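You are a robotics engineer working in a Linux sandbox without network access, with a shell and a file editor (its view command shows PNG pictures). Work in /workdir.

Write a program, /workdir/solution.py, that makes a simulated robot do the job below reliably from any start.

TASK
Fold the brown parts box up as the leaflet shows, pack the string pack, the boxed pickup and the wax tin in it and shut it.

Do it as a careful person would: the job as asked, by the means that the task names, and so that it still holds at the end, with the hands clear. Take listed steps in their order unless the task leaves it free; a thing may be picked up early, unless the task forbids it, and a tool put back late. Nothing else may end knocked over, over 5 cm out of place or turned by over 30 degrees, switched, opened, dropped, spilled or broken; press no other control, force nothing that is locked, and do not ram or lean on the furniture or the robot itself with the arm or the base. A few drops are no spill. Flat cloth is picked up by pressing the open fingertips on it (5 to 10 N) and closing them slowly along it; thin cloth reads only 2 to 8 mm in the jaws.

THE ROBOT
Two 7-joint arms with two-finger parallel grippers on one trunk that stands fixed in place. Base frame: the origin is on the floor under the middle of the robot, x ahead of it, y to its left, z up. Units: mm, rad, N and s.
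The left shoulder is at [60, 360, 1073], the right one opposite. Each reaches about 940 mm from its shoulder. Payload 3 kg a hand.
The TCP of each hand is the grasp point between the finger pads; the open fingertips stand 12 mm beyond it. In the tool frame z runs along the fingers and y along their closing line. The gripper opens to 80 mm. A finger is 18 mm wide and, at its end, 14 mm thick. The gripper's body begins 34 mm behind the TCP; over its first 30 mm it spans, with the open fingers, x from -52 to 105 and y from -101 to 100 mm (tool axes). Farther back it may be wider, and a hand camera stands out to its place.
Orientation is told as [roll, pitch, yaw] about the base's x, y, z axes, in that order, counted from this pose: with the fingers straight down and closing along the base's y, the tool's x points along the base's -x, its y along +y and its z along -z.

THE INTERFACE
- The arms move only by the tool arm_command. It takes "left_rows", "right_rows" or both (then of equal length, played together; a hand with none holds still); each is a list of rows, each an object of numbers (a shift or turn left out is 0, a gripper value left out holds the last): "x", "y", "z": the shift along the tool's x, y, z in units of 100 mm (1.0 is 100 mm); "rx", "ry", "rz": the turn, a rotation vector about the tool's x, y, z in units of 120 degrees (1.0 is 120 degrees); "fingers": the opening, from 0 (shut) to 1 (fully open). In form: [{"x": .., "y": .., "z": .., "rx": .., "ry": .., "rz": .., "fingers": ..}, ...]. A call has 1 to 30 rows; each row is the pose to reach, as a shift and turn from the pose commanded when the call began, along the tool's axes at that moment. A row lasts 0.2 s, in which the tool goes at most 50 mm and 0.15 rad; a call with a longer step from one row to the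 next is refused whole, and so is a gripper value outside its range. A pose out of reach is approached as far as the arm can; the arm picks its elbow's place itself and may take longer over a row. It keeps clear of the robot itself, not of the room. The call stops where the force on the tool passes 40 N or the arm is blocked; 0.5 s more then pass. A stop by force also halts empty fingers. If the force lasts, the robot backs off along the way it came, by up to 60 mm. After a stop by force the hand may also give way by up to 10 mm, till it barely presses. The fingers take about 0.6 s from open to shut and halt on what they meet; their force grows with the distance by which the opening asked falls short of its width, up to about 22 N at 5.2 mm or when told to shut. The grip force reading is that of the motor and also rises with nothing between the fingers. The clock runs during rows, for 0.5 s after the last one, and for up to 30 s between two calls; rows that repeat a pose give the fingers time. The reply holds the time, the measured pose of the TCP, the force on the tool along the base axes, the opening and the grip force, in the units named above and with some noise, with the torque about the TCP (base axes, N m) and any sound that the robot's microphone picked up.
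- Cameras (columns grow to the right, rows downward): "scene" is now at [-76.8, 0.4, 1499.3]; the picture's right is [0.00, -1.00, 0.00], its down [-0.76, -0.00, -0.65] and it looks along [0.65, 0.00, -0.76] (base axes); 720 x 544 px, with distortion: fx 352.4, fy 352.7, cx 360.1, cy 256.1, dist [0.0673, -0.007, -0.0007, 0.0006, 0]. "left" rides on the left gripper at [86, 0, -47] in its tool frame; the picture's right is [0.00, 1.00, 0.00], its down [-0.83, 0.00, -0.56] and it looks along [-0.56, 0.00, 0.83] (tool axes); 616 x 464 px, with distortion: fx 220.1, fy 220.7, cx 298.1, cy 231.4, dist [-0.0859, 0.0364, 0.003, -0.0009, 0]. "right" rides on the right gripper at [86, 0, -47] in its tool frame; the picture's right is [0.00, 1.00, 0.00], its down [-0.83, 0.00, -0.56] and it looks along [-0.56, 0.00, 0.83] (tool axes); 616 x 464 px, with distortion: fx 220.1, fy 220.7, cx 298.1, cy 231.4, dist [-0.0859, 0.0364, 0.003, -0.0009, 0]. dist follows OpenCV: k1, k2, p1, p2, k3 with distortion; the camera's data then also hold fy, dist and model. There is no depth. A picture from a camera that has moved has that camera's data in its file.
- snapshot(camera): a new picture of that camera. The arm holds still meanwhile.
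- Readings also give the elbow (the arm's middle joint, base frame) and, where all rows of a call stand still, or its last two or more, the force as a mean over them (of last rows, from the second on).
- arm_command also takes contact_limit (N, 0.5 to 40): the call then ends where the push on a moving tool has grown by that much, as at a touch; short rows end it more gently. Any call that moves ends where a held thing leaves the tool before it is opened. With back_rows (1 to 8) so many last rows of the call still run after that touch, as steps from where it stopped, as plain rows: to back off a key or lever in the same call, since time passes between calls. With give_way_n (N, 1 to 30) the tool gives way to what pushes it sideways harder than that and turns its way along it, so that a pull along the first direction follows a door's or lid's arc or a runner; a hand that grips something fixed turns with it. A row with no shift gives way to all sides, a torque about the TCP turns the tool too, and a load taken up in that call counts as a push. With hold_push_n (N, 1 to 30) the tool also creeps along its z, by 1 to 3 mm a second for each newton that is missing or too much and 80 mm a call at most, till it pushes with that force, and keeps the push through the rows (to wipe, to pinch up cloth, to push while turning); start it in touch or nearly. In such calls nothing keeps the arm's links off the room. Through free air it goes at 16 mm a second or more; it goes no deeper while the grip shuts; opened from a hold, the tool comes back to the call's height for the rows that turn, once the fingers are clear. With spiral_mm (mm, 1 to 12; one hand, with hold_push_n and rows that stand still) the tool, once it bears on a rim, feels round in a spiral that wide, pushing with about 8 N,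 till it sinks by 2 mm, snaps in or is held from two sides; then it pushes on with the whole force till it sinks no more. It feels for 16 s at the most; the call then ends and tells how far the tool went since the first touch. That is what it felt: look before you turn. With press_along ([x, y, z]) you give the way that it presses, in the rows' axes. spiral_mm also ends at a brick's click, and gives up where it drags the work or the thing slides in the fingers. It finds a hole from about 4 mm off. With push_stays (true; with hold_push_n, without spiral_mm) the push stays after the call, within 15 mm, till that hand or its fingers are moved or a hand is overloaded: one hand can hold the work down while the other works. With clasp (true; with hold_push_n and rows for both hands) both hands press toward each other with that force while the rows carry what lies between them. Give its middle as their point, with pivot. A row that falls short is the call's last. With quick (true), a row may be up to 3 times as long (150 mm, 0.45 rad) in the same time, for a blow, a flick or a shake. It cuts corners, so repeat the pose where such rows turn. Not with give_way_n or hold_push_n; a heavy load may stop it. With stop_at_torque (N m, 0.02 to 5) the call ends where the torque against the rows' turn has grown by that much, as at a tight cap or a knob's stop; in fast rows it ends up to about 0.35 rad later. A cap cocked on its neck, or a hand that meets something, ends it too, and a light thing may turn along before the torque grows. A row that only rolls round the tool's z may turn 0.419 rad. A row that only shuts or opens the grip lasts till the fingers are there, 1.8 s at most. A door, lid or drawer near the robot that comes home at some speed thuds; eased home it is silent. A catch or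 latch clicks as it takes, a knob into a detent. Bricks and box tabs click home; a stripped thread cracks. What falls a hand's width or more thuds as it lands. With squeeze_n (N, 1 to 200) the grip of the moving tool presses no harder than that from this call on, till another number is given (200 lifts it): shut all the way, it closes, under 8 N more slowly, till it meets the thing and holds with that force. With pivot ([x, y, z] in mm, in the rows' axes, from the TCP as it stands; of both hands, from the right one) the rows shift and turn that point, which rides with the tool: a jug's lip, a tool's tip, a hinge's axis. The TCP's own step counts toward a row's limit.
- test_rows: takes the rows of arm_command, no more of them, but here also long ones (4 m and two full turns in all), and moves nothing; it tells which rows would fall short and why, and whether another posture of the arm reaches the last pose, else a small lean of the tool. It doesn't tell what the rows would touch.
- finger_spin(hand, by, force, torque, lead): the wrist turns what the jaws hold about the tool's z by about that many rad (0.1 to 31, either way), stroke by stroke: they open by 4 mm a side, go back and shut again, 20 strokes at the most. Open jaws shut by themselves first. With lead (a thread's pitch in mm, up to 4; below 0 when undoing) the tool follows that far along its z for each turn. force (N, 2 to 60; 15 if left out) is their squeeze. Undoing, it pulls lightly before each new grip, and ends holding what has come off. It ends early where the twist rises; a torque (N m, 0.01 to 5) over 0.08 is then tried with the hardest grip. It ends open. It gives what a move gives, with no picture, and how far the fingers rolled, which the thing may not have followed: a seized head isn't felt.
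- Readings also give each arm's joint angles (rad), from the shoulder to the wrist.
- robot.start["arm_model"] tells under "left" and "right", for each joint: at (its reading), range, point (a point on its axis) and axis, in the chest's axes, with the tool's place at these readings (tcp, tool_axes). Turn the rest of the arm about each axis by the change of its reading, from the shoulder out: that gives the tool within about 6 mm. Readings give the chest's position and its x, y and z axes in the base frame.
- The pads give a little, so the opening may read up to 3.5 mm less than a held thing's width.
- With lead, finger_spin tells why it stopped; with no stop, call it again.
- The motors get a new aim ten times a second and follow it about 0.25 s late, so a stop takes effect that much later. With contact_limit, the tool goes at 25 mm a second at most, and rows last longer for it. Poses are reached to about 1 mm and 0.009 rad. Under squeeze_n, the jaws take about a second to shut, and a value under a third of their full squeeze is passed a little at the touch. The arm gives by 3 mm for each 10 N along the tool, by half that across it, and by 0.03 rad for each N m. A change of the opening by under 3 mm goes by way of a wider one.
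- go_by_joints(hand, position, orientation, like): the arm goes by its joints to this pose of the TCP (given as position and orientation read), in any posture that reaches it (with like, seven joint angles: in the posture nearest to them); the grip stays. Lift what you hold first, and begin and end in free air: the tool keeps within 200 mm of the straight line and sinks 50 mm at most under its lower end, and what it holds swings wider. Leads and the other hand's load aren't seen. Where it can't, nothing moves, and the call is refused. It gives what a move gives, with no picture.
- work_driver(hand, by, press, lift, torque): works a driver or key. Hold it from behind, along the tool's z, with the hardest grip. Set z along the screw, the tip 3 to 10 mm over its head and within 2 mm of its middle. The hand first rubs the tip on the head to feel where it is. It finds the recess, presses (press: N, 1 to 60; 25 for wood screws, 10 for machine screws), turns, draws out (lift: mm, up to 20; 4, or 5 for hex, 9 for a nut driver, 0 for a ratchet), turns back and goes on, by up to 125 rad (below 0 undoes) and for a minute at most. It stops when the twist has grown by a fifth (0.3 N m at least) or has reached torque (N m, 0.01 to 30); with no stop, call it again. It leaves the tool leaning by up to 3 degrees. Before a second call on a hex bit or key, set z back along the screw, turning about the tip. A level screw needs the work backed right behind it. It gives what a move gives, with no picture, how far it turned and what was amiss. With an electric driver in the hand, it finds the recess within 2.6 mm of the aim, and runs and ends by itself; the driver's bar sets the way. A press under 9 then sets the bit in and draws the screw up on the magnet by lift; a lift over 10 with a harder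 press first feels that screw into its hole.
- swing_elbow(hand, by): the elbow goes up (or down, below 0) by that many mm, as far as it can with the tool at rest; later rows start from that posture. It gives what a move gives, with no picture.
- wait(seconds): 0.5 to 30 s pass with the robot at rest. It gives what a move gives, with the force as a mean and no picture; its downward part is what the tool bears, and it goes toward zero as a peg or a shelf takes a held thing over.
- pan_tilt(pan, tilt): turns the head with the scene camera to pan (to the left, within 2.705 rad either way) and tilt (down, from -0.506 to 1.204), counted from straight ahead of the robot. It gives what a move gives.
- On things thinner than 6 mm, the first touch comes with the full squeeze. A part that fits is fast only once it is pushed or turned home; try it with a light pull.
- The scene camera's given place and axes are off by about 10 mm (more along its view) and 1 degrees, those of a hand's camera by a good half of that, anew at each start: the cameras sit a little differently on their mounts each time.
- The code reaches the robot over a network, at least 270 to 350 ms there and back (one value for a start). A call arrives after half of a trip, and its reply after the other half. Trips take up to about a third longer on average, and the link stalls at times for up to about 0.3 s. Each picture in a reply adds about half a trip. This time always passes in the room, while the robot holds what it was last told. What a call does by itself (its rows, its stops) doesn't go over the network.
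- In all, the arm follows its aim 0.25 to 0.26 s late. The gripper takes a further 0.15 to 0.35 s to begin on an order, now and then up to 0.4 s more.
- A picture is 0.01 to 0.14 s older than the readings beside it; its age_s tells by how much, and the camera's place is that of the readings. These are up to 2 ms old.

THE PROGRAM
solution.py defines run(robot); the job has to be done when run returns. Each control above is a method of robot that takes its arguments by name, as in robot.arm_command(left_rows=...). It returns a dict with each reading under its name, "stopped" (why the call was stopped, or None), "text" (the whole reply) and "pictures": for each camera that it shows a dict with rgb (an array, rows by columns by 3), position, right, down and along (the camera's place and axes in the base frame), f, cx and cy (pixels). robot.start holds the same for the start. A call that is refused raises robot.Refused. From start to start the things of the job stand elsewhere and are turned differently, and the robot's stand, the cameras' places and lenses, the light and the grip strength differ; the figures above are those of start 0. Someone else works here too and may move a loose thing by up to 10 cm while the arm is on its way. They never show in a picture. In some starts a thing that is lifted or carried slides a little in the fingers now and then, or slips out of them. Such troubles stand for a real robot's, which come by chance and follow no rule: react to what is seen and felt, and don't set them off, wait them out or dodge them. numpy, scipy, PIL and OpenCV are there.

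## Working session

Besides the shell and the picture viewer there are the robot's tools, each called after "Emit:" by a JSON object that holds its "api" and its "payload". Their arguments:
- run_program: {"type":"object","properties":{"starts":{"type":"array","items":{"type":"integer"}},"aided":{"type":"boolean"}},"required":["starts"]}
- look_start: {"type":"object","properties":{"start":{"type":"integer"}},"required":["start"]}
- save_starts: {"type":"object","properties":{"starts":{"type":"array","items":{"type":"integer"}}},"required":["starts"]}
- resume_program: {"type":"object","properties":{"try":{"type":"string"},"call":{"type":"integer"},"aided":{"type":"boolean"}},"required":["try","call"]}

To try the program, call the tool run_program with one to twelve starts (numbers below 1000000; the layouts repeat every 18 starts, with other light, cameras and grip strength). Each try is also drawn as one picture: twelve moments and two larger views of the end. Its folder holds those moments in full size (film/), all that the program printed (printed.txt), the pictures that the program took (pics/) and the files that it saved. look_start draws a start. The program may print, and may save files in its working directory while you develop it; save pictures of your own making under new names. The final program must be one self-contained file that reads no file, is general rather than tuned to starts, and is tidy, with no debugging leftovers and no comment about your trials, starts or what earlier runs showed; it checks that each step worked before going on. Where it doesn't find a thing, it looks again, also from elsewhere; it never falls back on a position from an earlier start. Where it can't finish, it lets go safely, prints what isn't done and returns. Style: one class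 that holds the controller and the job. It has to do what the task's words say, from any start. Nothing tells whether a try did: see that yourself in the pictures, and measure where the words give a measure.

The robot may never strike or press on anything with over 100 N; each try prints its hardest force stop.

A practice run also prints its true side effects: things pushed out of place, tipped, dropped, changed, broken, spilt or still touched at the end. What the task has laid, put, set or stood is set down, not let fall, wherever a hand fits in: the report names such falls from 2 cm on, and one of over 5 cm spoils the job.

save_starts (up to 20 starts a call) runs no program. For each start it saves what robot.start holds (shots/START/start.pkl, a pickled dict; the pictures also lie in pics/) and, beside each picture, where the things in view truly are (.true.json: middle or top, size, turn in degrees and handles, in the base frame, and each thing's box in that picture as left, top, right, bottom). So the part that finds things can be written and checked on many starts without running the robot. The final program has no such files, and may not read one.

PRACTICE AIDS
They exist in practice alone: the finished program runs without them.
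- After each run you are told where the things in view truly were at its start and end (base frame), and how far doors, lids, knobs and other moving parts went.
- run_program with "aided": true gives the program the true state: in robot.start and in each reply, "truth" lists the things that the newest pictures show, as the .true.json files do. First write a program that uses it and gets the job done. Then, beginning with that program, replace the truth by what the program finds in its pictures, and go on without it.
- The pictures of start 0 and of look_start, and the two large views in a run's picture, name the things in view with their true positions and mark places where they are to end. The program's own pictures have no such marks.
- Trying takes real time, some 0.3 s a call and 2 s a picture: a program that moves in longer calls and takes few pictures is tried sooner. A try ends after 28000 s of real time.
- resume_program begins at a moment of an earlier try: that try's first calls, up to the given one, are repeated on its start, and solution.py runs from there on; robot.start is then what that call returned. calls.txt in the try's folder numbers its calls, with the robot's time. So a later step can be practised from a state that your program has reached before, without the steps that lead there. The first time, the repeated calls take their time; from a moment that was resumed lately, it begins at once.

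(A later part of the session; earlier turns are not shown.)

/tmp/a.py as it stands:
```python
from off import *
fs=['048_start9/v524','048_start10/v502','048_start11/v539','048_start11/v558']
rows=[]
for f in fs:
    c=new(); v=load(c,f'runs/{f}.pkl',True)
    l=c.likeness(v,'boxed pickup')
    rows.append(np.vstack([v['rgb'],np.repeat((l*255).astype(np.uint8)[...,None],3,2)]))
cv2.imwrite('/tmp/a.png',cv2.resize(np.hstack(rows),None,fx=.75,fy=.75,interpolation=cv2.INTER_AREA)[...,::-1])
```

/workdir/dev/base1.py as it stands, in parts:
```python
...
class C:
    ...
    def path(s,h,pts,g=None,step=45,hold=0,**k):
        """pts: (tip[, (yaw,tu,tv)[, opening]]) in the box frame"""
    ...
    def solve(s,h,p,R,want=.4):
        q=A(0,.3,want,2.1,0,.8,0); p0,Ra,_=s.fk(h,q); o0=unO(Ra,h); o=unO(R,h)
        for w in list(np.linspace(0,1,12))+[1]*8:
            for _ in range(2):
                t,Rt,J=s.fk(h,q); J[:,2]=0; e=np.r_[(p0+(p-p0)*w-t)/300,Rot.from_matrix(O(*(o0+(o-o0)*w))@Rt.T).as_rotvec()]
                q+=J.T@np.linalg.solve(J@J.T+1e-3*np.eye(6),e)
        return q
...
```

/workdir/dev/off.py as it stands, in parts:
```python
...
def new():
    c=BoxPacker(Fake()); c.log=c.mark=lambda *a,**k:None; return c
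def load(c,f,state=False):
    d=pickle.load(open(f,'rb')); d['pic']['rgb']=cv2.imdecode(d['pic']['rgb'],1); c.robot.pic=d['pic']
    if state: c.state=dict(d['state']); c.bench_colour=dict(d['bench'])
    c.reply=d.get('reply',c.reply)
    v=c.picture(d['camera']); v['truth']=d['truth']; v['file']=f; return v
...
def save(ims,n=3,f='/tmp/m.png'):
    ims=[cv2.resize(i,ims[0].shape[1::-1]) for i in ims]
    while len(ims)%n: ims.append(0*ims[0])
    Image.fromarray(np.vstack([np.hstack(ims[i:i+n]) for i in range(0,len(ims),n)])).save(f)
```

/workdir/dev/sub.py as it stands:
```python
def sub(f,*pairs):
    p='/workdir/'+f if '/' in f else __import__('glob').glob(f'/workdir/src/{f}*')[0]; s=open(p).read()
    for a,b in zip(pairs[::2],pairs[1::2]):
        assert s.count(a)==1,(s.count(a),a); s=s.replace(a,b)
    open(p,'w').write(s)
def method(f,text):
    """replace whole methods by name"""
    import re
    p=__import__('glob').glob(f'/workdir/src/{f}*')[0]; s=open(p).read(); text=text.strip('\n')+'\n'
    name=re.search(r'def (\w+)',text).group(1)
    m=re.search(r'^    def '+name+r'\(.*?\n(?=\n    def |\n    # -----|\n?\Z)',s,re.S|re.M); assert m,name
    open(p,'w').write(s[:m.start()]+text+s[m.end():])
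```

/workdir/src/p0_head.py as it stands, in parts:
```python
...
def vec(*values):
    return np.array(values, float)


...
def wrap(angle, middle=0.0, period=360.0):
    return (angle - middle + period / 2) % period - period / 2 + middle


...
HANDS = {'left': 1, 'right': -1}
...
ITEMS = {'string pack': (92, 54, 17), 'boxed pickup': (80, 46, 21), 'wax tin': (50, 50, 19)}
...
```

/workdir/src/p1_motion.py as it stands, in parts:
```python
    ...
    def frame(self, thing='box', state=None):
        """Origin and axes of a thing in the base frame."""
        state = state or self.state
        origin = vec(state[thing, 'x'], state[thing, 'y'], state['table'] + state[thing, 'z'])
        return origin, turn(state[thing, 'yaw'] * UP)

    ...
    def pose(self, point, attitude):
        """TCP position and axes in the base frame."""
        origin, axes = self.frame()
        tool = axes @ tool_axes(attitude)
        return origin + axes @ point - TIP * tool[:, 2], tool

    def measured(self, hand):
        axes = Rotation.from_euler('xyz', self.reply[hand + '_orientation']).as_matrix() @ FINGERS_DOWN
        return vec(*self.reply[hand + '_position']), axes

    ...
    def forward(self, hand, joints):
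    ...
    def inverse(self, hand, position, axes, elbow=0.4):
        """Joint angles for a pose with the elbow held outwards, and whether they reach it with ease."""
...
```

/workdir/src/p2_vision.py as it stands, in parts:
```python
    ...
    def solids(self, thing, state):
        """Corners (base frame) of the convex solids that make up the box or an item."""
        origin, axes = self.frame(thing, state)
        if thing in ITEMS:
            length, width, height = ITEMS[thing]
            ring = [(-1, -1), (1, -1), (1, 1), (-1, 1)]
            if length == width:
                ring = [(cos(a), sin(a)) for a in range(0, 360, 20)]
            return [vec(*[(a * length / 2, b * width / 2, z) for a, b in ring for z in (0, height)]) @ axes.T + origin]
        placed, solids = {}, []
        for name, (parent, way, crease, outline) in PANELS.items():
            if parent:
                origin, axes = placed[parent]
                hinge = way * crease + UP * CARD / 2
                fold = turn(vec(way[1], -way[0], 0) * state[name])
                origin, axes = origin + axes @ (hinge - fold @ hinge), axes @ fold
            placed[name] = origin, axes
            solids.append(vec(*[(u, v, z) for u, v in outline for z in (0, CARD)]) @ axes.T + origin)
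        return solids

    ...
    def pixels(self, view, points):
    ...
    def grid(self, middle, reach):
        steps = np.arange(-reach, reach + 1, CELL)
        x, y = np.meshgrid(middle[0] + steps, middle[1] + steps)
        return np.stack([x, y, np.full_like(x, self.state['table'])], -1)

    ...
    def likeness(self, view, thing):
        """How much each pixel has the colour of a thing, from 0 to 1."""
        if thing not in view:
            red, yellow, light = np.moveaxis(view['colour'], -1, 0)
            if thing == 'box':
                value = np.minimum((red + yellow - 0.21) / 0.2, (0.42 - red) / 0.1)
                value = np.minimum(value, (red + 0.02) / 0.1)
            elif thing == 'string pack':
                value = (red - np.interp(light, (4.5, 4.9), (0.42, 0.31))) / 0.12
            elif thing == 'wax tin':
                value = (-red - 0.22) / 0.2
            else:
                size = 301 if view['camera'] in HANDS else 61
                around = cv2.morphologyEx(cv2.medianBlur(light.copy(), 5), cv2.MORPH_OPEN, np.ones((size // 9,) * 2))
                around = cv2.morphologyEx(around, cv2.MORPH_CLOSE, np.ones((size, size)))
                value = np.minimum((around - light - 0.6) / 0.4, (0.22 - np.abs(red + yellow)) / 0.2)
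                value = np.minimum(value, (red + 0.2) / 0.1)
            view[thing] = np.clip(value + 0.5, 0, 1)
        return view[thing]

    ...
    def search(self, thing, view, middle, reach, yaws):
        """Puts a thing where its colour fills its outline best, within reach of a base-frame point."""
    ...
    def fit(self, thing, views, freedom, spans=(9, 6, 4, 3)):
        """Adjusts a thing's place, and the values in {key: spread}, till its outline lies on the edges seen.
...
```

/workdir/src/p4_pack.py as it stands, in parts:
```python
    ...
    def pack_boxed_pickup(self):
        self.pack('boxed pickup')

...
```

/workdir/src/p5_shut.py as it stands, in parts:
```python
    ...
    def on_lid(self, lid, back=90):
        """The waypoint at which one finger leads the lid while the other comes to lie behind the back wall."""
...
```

View /tmp/a.png

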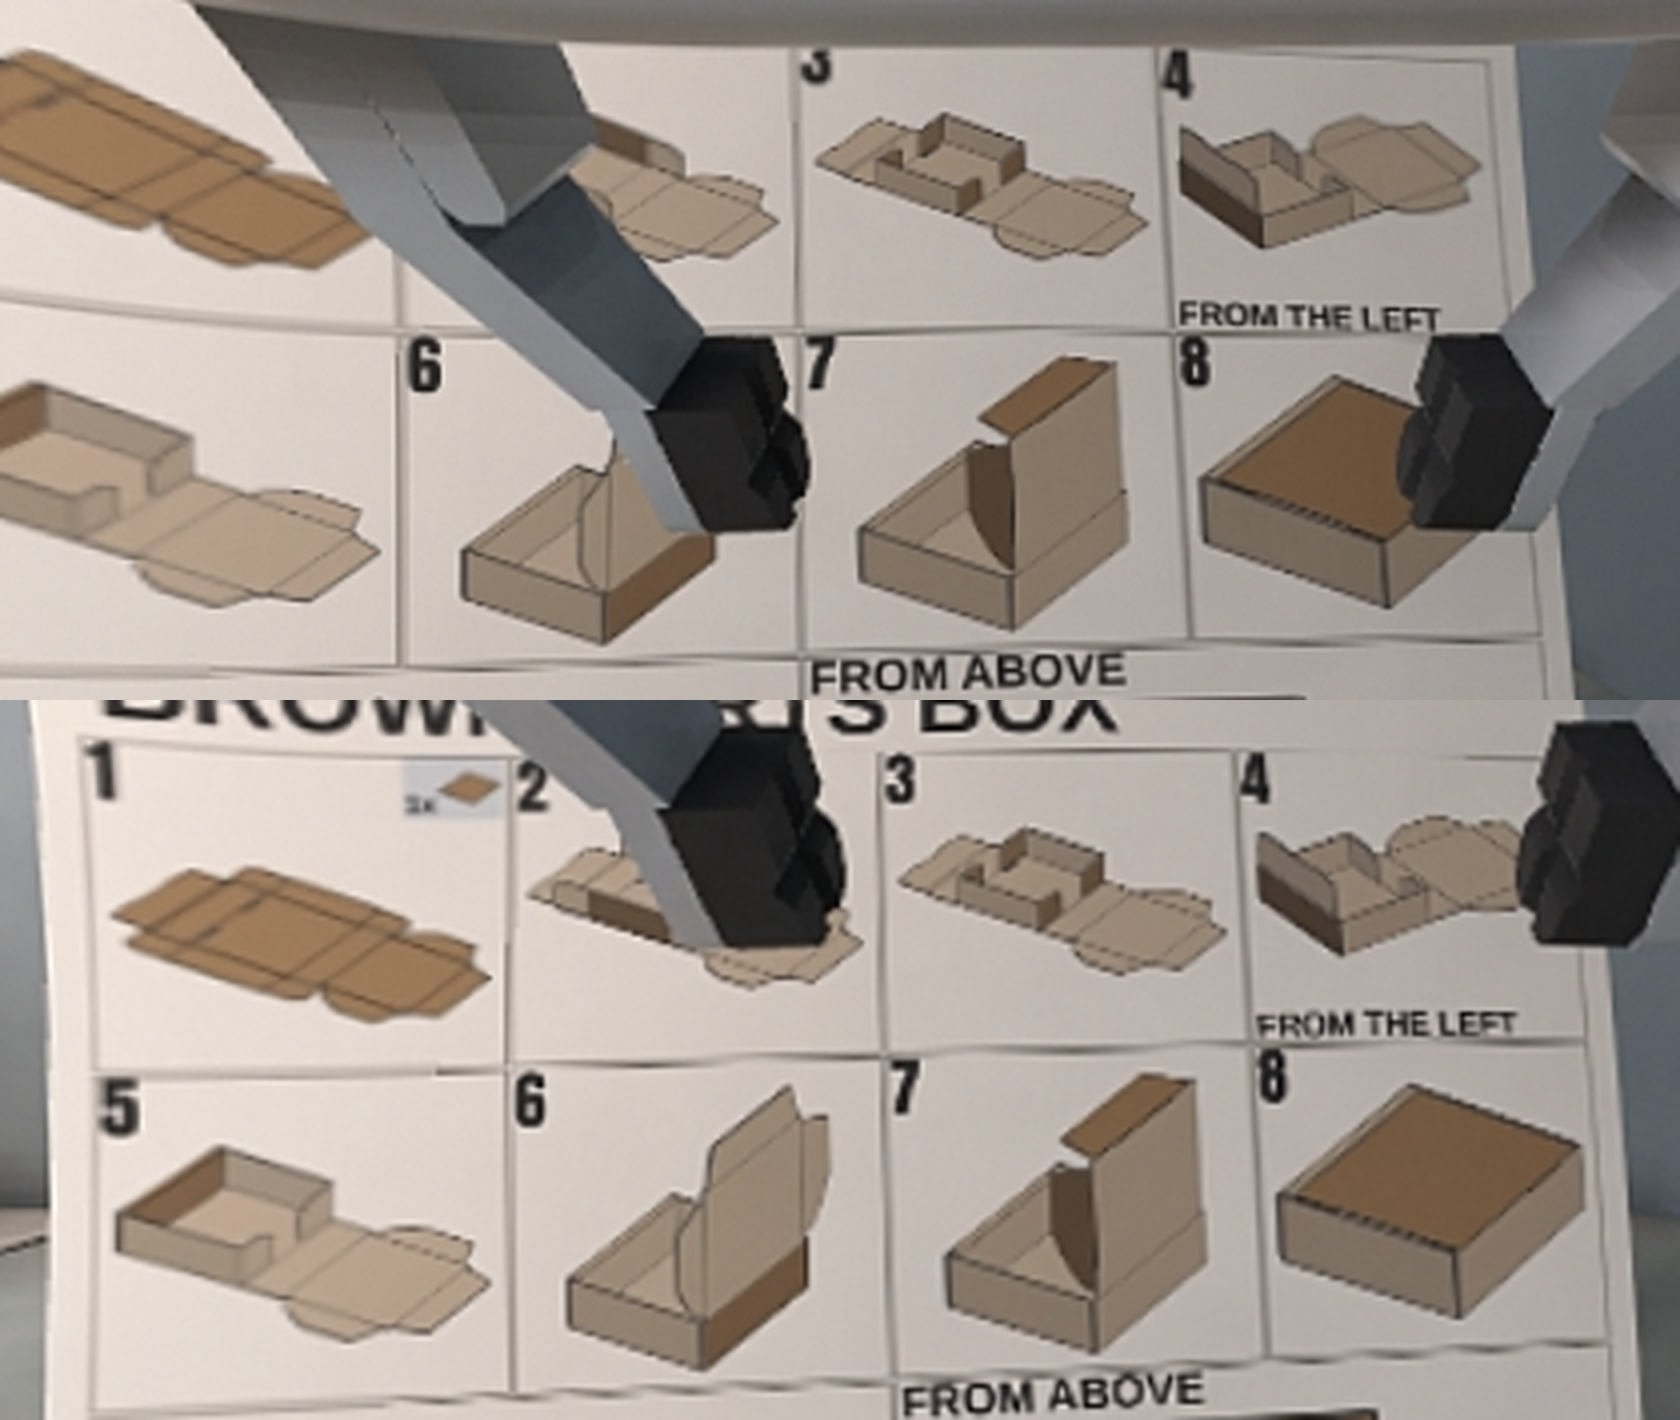

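```bash
cd /workdir; for s in 9 10 11 7; do ls runs/048_start$s/*.pkl | wc -l; du -shc runs/048_start$s/*.pkl | tail -1; ls runs/048_start$s/v*.pkl | tail -1;  ls runs/048_start$s/s*.pkl | tail -1; ls runs/048_start$s/pics/*.png | wc -l; done; ls runs/048_start9/pics | tail -32 | grep png | tr '\n' ' '; cat runs/048_start9/pics/$(ls runs/048_start9/pics | grep json | tail -1) | cut -c1-600; grep snapshot runs/048_start9/calls.txt | tail -16 | tr '\n' ';'; df -h /workdir | tail -1; nproc
```

```text
82
26M	total
runs/048_start9/v578.pkl
runs/048_start9/s517.pkl
72
93
29M	total
runs/048_start10/v602.pkl
runs/048_start10/s494.pkl
83
91
27M	total
runs/048_start11/v644.pkl
runs/048_start11/s616.pkl
79
89
26M	total
runs/048_start7/v632.pkl
runs/048_start7/s571.pkl
77
536_scene.png 543_left.png 545_left.png 552_left.png 570_left.png 575_scene.png 581_right.png 590_left.png 594_scene.png 599_right.png 608_left.png 612_scene.png 617_right.png 626_left.png 630_scene.png 635_right.png {"position": [854.9, -38.1, 944.3], "right": [0.9757, -0.189, 0.1107], "down": [-0.1774, -0.9783, -0.1066], "along": [0.1284, 0.0843, -0.9882], "f": 220.1, "cx": 298.1, "cy": 231.4, "fy": 220.7, "dist": [-0.0859, 0.0364, 0.003, -0.0009, 0], "model": "radial", "age_s": 0.028}
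480 994.5 s snapshot;487 1009.6 s snapshot;489 1011.4 s snapshot;496 1027.3 s snapshot;513 1057.7 s snapshot;518 1064.9 s snapshot;524 1080.3 s snapshot;533 1101.4 s snapshot;537 1107.3 s snapshot;542 1116.5 s snapshot;551 1133.5 s snapshot;555 1139.7 s snapshot;560 1149.0 s snapshot;569 1164.4 s snapshot;573 1171.7 s snapshot;578 1181.1 s snapshot;/dev/vda        252G  2.2G   79G   3% /
2
```

```bash
cd /workdir; ls runs/048_start9/v5*.pkl | tr '\n' ' '; cat dev/py; sed -i "s#f'runs/#f'/workdir/runs/#" /tmp/a.py; dev/py /tmp/a.py && echo done
```

```text
runs/048_start9/v513.pkl runs/048_start9/v518.pkl runs/048_start9/v524.pkl runs/048_start9/v533.pkl runs/048_start9/v537.pkl runs/048_start9/v542.pkl runs/048_start9/v551.pkl runs/048_start9/v555.pkl runs/048_start9/v560.pkl runs/048_start9/v569.pkl runs/048_start9/v573.pkl runs/048_start9/v578.pkl #!/bin/bash
cd /workdir/dev; PYTHONPATH=$PYTHONPATH:/workdir/dev python3 "$@"
done
```

View /tmp/a.png

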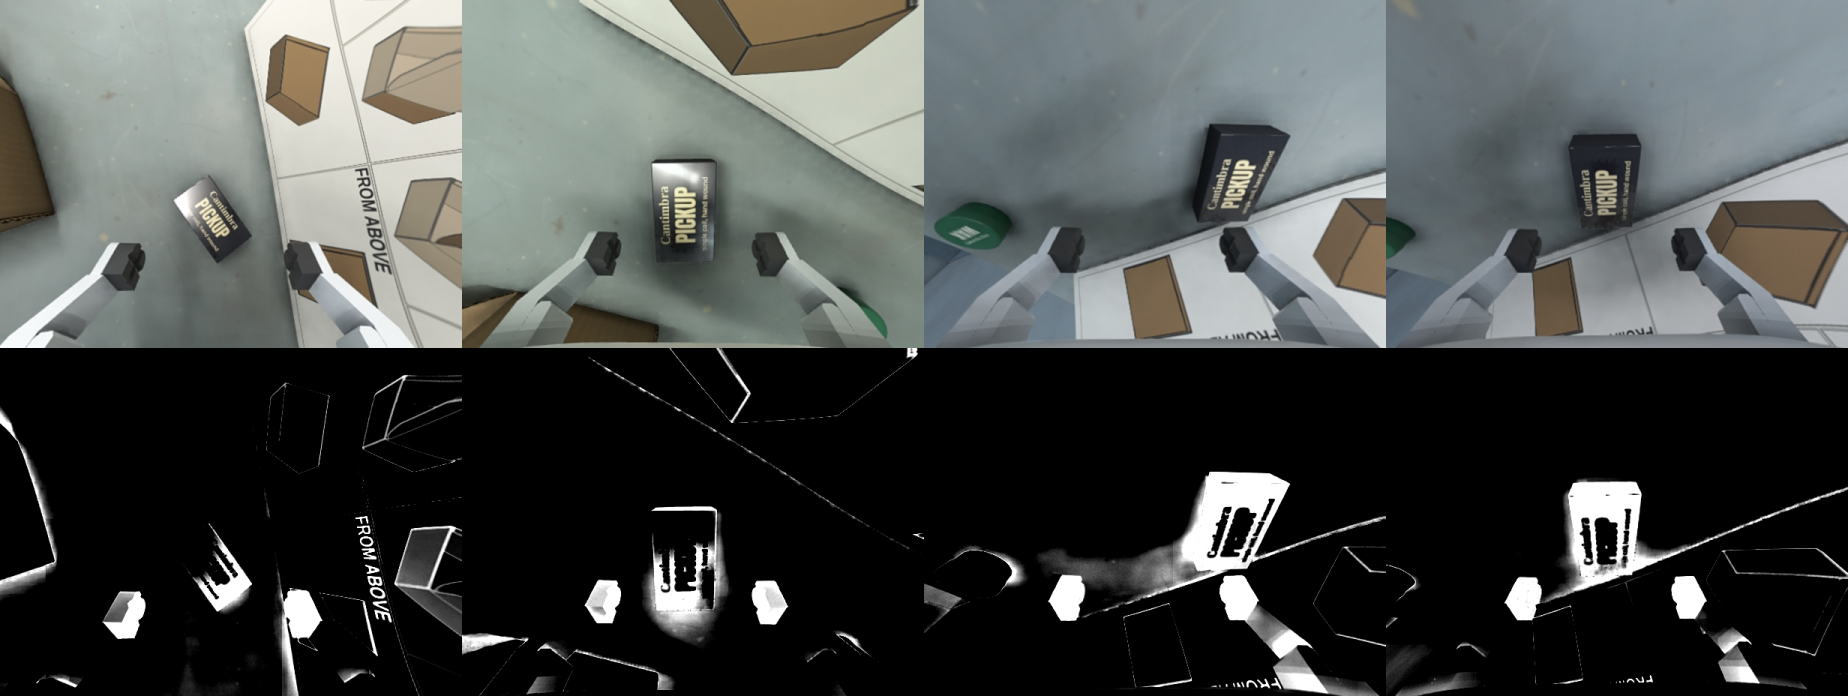

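```bash
cd /workdir; cat > /tmp/a.py <<'EOF'
from off import *
fs=['048_start9/v524','048_start10/v502','048_start11/v539','048_start11/v565','048_start11/v581','048_start10/v602']
rows=[]
for f in fs:
    c=new(); v=load(c,f'/workdir/runs/{f}.pkl',True)
    t=v['truth']['boxed pickup']['centre']; x,y=c.pixels(v,vec(*t)[None])[0].astype(int); x=np.clip(x,110,500); y=np.clip(y,110,350)
    col=cv2.GaussianBlur(v['colour'],(0,0),1.0)
    g=lambda a:np.repeat(np.clip(128+a*500,0,255).astype(np.uint8)[...,None],3,2)
    rows.append(np.vstack([i[y-110:y+110,x-110:x+110] for i in (v['rgb'],g(col[...,0]),g(col[...,1]))]))
cv2.imwrite('/tmp/a.png',np.hstack(rows)[...,::-1])
EOF
dev/py /tmp/a.py
```

```text
(no output)
```

View /tmp/a.png

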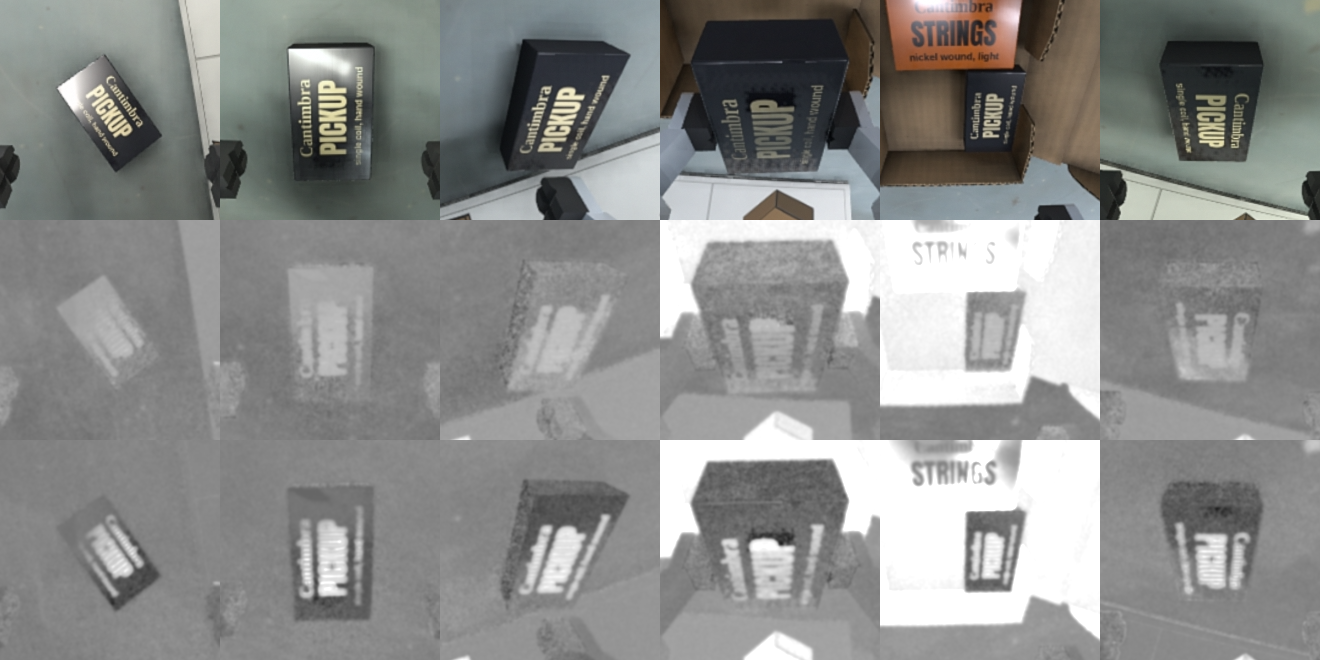

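```bash
cd /workdir; cat > /tmp/a.py <<'EOF'
from off import *
fs=['048_start9/v524','048_start10/v502','048_start11/v539','048_start11/v565','048_start11/v581','048_start10/v602','048_start7/v490','048_start9/v518']
ims=[]
for f in fs:
    if not os.path.exists(f'/workdir/runs/{f}.pkl'): f=sorted(glob.glob('/workdir/runs/'+f[:-1]+'?.pkl'))[-1][14:-4]
    c=new(); v=load(c,f'/workdir/runs/{f}.pkl',True)
    col=cv2.GaussianBlur(v['colour'],(0,0),1.5)
    m=col[...,0]-col[...,1]
    im=cv2.applyColorMap(np.clip(64+m*1000,0,255).astype(np.uint8),cv2.COLORMAP_TURBO)[...,::-1]
    ims.append(cv2.resize(im,(370,278),interpolation=cv2.INTER_AREA))
ims[0][:8,:256]=cv2.applyColorMap(np.arange(256,dtype=np.uint8)[None],cv2.COLORMAP_TURBO)[...,::-1]; ims[0][:14,[64,114,164,214]]=0
save(ims,4,'/tmp/a.png')
EOF
dev/py /tmp/a.py
```

```text
(no output)
```

View /tmp/a.png

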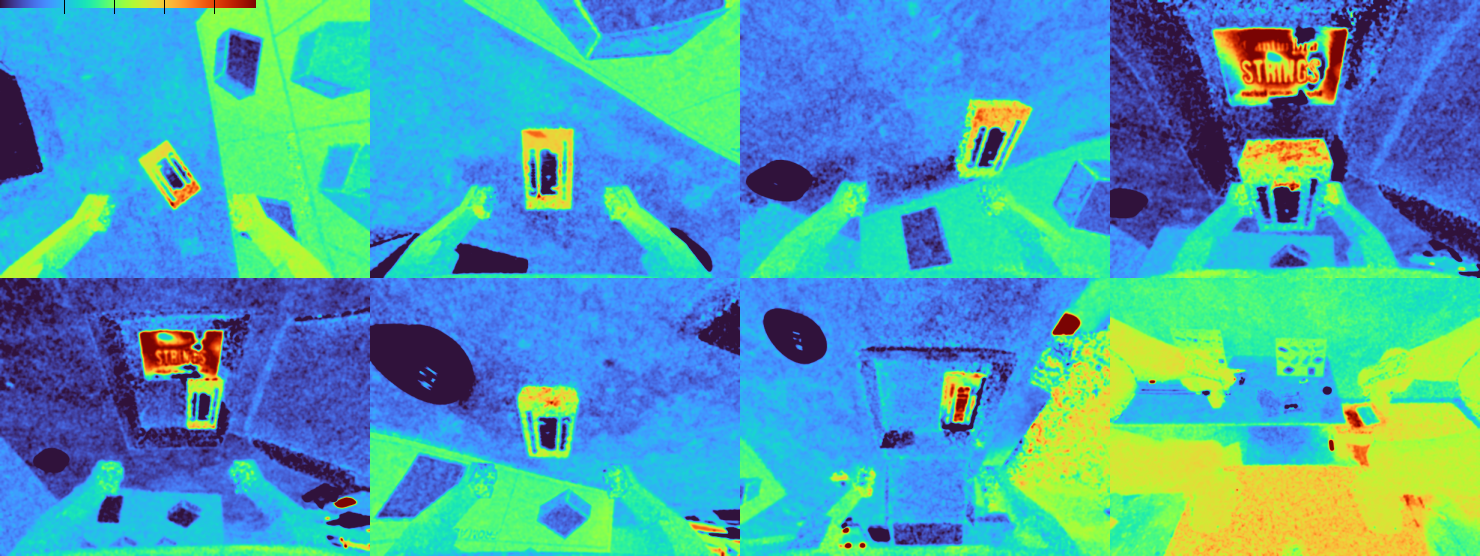

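```bash
cd /workdir; cat > /tmp/e.py <<'EOF'
from sub import *
sub('p2',"""            else:
                size = 301 if view['camera'] in HANDS else 61
                around = cv2.morphologyEx(cv2.medianBlur(light.copy(), 5), cv2.MORPH_OPEN, np.ones((size // 9,) * 2))
                around = cv2.morphologyEx(around, cv2.MORPH_CLOSE, np.ones((size, size)))
                value = np.minimum((around - light - 0.6) / 0.4, (0.22 - np.abs(red + yellow)) / 0.2)
                value = np.minimum(value, (red + 0.2) / 0.1)
""","""            elif view['camera'] in HANDS:
                # Close up, the pickup's glossy black may flare, but it keeps a purplish tinge.
                purple, darkness = cv2.GaussianBlur(red - yellow, (0, 0), 1.3), np.percentile(light, 60) - light
                value = (purple - np.interp(darkness, (-0.1, 0.5), (0.075, 0.04))) / 0.06
                value = np.minimum(value, (0.25 - np.abs(red + yellow)) / 0.15)
            else:
                around = cv2.morphologyEx(cv2.medianBlur(light.copy(), 5), cv2.MORPH_OPEN, np.ones((6, 6)))
                around = cv2.morphologyEx(around, cv2.MORPH_CLOSE, np.ones((61, 61)))
                value = np.minimum((around - light - 0.6) / 0.4, (0.22 - np.abs(red + yellow)) / 0.2)
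                value = np.minimum(value, (red + 0.2) / 0.1)
""","""        if thing in ITEMS:
            evidence = cv2.morphologyEx(cv2.blur(evidence, (3, 3)), cv2.MORPH_CLOSE,
                                        cv2.getStructuringElement(cv2.MORPH_ELLIPSE, (17, 17)))
""","""        if thing in ITEMS:
            hidden = self.hidden(view, grid.reshape(-1, 3)).reshape(evidence.shape)
            evidence[hidden] = -1
            evidence = cv2.morphologyEx(cv2.blur(evidence, (2, 2)), cv2.MORPH_CLOSE,
                                        cv2.getStructuringElement(cv2.MORPH_ELLIPSE, (17, 17)))
            evidence[hidden] = 0
""")
EOF
dev/py /tmp/e.py; sed -i 's/cv2.blur(evidence, (2, 2))/cv2.GaussianBlur(evidence, (3, 3), 0.7)/' src/p2_vision.py
cat > dev/evi.py <<'EOF'
from off import *
item=sys.argv[1]; rng=np.random.default_rng(0)
res=[]
for f in sorted(sum([glob.glob(W+f'runs/{r}*/v*.pkl') for r in sys.argv[2:]],[])):
    d=pickle.load(open(f,'rb'))
    if int(f[-7:-4])<440 or 'reply' not in d or d['camera']=='scene': continue
    c=new(); v=load(c,f,True); t=d['truth'].get(item)
    tip=c.measured(d['camera'])[0]
    if t and t['centre'][2]>765: continue
    near=t and np.linalg.norm((tip-t['centre'])[:2])<110
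    if t and not near and np.linalg.norm((tip-t['centre'])[:2],np.inf)<210: continue
    c.state[item,'x'],c.state[item,'y']=tip[:2]; c.state[item,'z']=0
    sc=c.search(item,v,c.frame(item)[0],150,range(0,180,5 if item!='wax tin' else 180)); q=c.fit(item,[v],{})
    e=np.linalg.norm(c.frame(item)[0][:2]-t['centre'][:2]) if near else -1
    y=wrap(c.state[item,'yaw']-t['yaw'],0,180) if near and item!='wax tin' else 0
    res.append((e<0,round(sc,2),round(q,2),round(e,1),round(y),f[14:-4],round(tip[2]-740)))
for r in sorted(res):
    if not r[0]: print(*r[1:],end=' | ')
print('\nabsent',[r[1:3]+r[5:6] for r in sorted(res) if r[0]][-5:])
EOF
dev/py /workdir/dev/evi.py 'boxed pickup' 048 041 042 | sed 's/np.float64//g'
```

```text
0.3 0.0 240.8 -61 042_start2/v600 212 | 0.4 0.32 9.0 1 048_start11/v621 332 | 0.48 0.38 8.9 1 048_start11/v622 332 | 0.6 0.35 2.3 0 048_start11/v558 67 | 0.64 0.74 1.0 0 048_start11/v581 140 | 0.65 0.2 8.7 1 048_start11/v539 67 | 0.67 0.32 1.8 2 048_start11/v556 107 | 0.68 0.28 0.8 -2 048_start10/v602 66 | 0.68 0.44 11.5 0 048_start11/v601 85 | 0.68 0.89 0.7 1 041_start2/v549 85 | 0.69 0.43 12.5 1 048_start7/v556 83 | 0.7 0.7 12.7 1 041_start2/v567 213 | 0.7 0.99 1.8 1 041_start2/v559 143 | 0.71 0.38 0.9 0 048_start10/v583 71 | 0.71 0.94 2.5 1 042_start2/v563 143 | 0.72 0.41 11.2 0 042_start2/v553 86 | 0.72 0.76 7.2 1 041_start2/v529 143 | 0.72 0.94 2.4 0 048_start7/v566 141 | 0.73 0.5 3.1 0 048_start10/v581 110 | 0.73 0.65 13.1 1 042_start2/v571 212 | 0.74 0.44 1.8 0 041_start2/v505 68 | 0.74 0.74 7.8 2 048_start7/v577 332 | 0.75 0.41 0.5 0 048_start10/v600 108 | 0.75 0.52 2.2 1 042_start2/v509 69 | 0.75 0.61 2.6 0 041_start2/v503 108 | 0.75 0.74 6.5 1 048_start7/v608 332 | 0.75 0.76 5.2 1 042_start2/v533 143 | 0.75 0.87 2.0 0 048_start11/v611 141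 | 0.76 0.71 6.5 1 048_start7/v609 332 | 0.76 0.75 0.5 0 048_start10/v500 98 | 0.76 0.75 0.9 0 048_start10/v537 106 | 0.76 0.75 7.9 1 048_start7/v576 332 | 0.77 0.69 2.3 0 042_start2/v507 110 | 0.77 0.75 6.4 0 048_start7/v536 142 | 0.78 0.68 1.8 0 048_start9/v560 110 | 0.78 0.72 0.8 0 048_start10/v556 108 | 0.78 0.77 5.9 2 048_start7/v600 332 | 0.78 0.78 1.6 0 048_start9/v578 114 | 0.79 0.56 2.0 0 048_start10/v539 64 | 0.79 0.72 0.5 0 048_start11/v537 108 | 0.79 0.75 0.7 0 048_start10/v541 67 | 0.79 0.81 1.1 1 048_start10/v520 108 | 0.8 0.64 1.4 0 048_start10/v522 69 | 0.8 0.65 0.6 0 048_start10/v558 68 | 0.8 0.66 0.8 0 048_start10/v560 68 | 0.8 0.69 0.7 0 048_start10/v562 68 | 0.8 0.78 1.5 0 048_start9/v524 111 | 0.81 0.62 0.9 0 048_start10/v502 58 | 0.81 0.75 1.5 0 048_start9/v542 112 | 0.81 0.81 0.6 0 048_start10/v504 61 | 0.85 0.93 1.2 -1 048_start7/v510 111 | 0.86 0.91 0.9 -1 048_start7/v512 70 | 
absent [(0.4, 0.0, '048_start11/v594'), (0.41, (0.18), '048_start9/v496'), (0.42, (0.11), '042_start2/v480'), (0.44, (0.13), '041_start2/v476'), (0.46, 0.0, '048_start11/v592')]
```

```bash
cd /workdir; cat > /tmp/a.py <<'EOF'
from off import *
np.set_printoptions(precision=2)
c=new()
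def track(j,p,ax):
    for _ in range(30):
        now,na,J=c.forward('left',j); e=np.r_[(p-now)/300,Rotation.from_matrix(ax@na.T).as_rotvec()]
        j=j+0.5*J.T@np.linalg.solve(J@J.T+1e-4*np.eye(6),e)
    return j
for x,yaw in ((430,6),(464,14),(430,-8),(620,6)):
  c.state.update({('box','x'):x,('box','y'):18,('box','yaw'):yaw})
  for el in (0.4,0,-0.3):
    o=f'{x} {yaw} el{el}: '
    for lu in (-4,5):
        W_=[c.on_lid(*at) for at in [(0,28),(0,45),(3,70),(5,80),(8,88),(25,90),(42,90),(50,90),(57,90),(64,90),(76,90),(92,90)]]
        P=[c.pose(w[0],w[1]+vec(0,lu+4,0)) for w in W_]
        j,ok=c.inverse('left',*c.pose(vec(*W_[0][0][:2],240),W_[0][1]+vec(0,lu+4,0)),el); J=[j]
        for p in P: J.append(track(J[-1],*p))
        J=np.array(J); o+=f'| {ok} j3 {J[0,2]:.1f}>{J[-3,2]:.2f} j5max {J[:,4].max():.2f} j6min {J[:,5].min():.2f} end {J[-1,4:6]} '
    print(o)
EOF
dev/py /tmp/a.py; sed -n '/#588 at/,$p' runs/048_start7/log.txt | head -22 | cut -c1-200
```

```text
430 6 el0.4: | True j3 0.4>0.78 j5max 2.00 j6min -0.10 end [0.26 0.16] | True j3 0.4>0.67 j5max 1.71 j6min 0.20 end [0.32 0.35] 
430 6 el0: | True j3 0.0>0.35 j5max 2.02 j6min 0.10 end [0.55 0.2 ] | True j3 0.0>0.31 j5max 1.76 j6min 0.29 end [0.44 0.37] 
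430 6 el-0.3: | True j3 -0.3>-0.02 j5max 2.03 j6min 0.21 end [0.65 0.22] | True j3 -0.3>-0.02 j5max 1.80 j6min 0.37 end [0.59 0.41] 
464 14 el0.4: | True j3 0.4>0.74 j5max 2.18 j6min -0.79 end [ 2.   -0.79] | True j3 0.4>0.66 j5max 1.87 j6min 0.16 end [0.35 0.37] 
464 14 el0: | True j3 0.0>0.31 j5max 2.17 j6min 0.04 end [0.56 0.24] | True j3 0.0>0.28 j5max 1.90 j6min 0.26 end [0.47 0.4 ] 
464 14 el-0.3: | True j3 -0.3>-0.09 j5max 2.18 j6min 0.18 end [0.66 0.26] | True j3 -0.3>-0.07 j5max 1.93 j6min 0.36 end [0.64 0.44] 
430 -8 el0.4: | True j3 0.4>0.65 j5max 1.56 j6min 0.14 end [0.38 0.2 ] | True j3 0.4>0.56 j5max 1.29 j6min 0.35 end [0.23 0.4 ] 
430 -8 el0: | True j3 0.0>0.31 j5max 1.63 j6min 0.21 end [0.5  0.21] | True j3 0.0>0.25 j5max 1.40 j6min 0.42 end [0.37 0.42] 
430 -8 el-0.3: | True j3 -0.3>0.01 j5max 1.67 j6min 0.24 end [0.64 0.24] | True j3 -0.3>-0.03 j5max 1.47 j6min 0.45 end [0.52 0.45] 
620 6 el0.4: | True j3 0.4>0.31 j5max 1.40 j6min 0.31 end [0.38 0.47] | True j3 0.4>0.30 j5max 1.15 j6min 0.51 end [0.28 0.67] 
620 6 el0: | True j3 0.0>0.07 j5max 1.56 j6min 0.38 end [0.52 0.5 ] | True j3 0.0>0.05 j5max 1.34 j6min 0.59 end [0.45 0.7 ] 
620 6 el-0.3: | True j3 -0.3>-0.16 j5max 1.65 j6min 0.47 end [0.68 0.55] | True j3 -0.3>-0.19 j5max 1.46 j6min 0.67 end [0.62 0.75] 
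#588 at L[-0 255 68] F[-0 -0 -0] g0 R[-0 -80 45] F[1 -0 1] g0 box[0.3 0.0]y0.1 Ns=89 Fs=89 NFe=90 NBe=92 F=89 T=90 I=89 Lid=-1 Nw=91 Fw=92 Fl=50 
#600 look l q=1.00 F:89/0 T:88/90 I:92/89 B:29/33 Lid:3/-1 Fl:48/50 Ns:89/89 NFe:90/90 NBe:92/92 Nw:92/91 Fs:91/89 FFe:90/0 FBe:88/88 Fw:92/92 box[0.6 0.3]y0.1 
#609 look l q=1.00 B:30/33 Lid:2/-1 Fl:48/50 box[0.6 0.3]y0.1 
#619 under L[-1 254 68] F[-0 -0 -0] g0 R[1 -82 41] F[0 -0 -1] g0 box[0.6 0.3]y0.1 
#620 swung L[-1 50 72] F[-1 1 2] g76 R[1 -82 41] F[0 -1 -0] g0 box[0.5 -0.7]y1.2 FBe=90 B=91 Lid=41 
#623 look r q=0.88  box[1.4 -1.4]y0.2 Lid=61 
#626 look r q=0.93  box[1.0 -0.6]y0.7 
#629 look r q=0.93  box[1.0 -0.7]y0.3 
#632 look r q=0.93  box[1.2 -1.0]y0.6 Lid=63 
#636 ready L[1 43 63] F[-0 1 0] g76 R[1 -120 87] F[0 0 0] g0 box[2.1 -1.1]y0.6 
#637 tucked L[1 43 64] F[-1 1 3] g76 R[1 -63 60] F[0 -3 -1] g0 box[2.1 -1.1]y0.6 Fl=103 
#638 entered L[1 40 55] F[2 3 4] g76 R[0 -64 59] F[1 -2 -2] g0 box[2.1 -1.1]y0.6 Lid=75 Fl=111 
#639 left it L[1 40 54] F[0 2 2] g76 R[-1 -134 70] F[1 0 0] g0 box[2.1 -1.1]y0.6 Fl=97 
#640 pressed L[-0 41 46] F[1 -1 2] g76 box[2.1 -1.1]y0.6 NBe=90 B=88 Lid=95 Fl=85 
   !#644 left hand out of reach, approached as far as the arm can: row 1 (row 1: joint 5, 6 at its end (1 is at the shoulder); short by 8.0 mm and 0.0 rad)
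TROUBLE RuntimeError('a pose is out of reach') ['shut:1225', 'inspect_cover:1163', 'hover:282', 'shift:265', 'move:262', 'play:230']
#644 at L[2 43 90] F[-0 0 -0] g76 R[-23 -420 199] F[1 -0 0] g0 box[2.1 -1.1]y0.6 Ns=90 Fs=90 NBe=90 FBe=90 T=90 I=90 B=88 Lid=95 Nw=91 Fw=92 Fl=85 
   !#645 left hand out of reach, approached as far as the arm can: row 3 (row 3: joint 5, 6 at its end (1 is at the shoulder); short by 7.0 mm and 0.017 rad)
TROUBLE RuntimeError('a pose is out of reach') ['clear_hands:1234', 'let_go:311', 'shift:265', 'move:262', 'play:230']
#645 at L[1 43 99] F[-0 -0 0] g76 R[-23 -420 199] F[0 -1 -2] g0 box[2.1 -1.1]y0.6 Ns=90 Fs=90 NBe=90 FBe=90 T=90 I=90 B=88 Lid=95 Nw=91 Fw=92 Fl=85 
   !#646 left hand out of reach, approached as far as the arm can: row 3 (row 3: joint 5, 6 at its end (1 is at the shoulder); short by 6.0 mm and 0.017 rad)
TROUBLE RuntimeError('a pose is out of reach') ['clear_hands:1234', 'let_go:311', 'shift:265', 'move:262', 'play:230']
```

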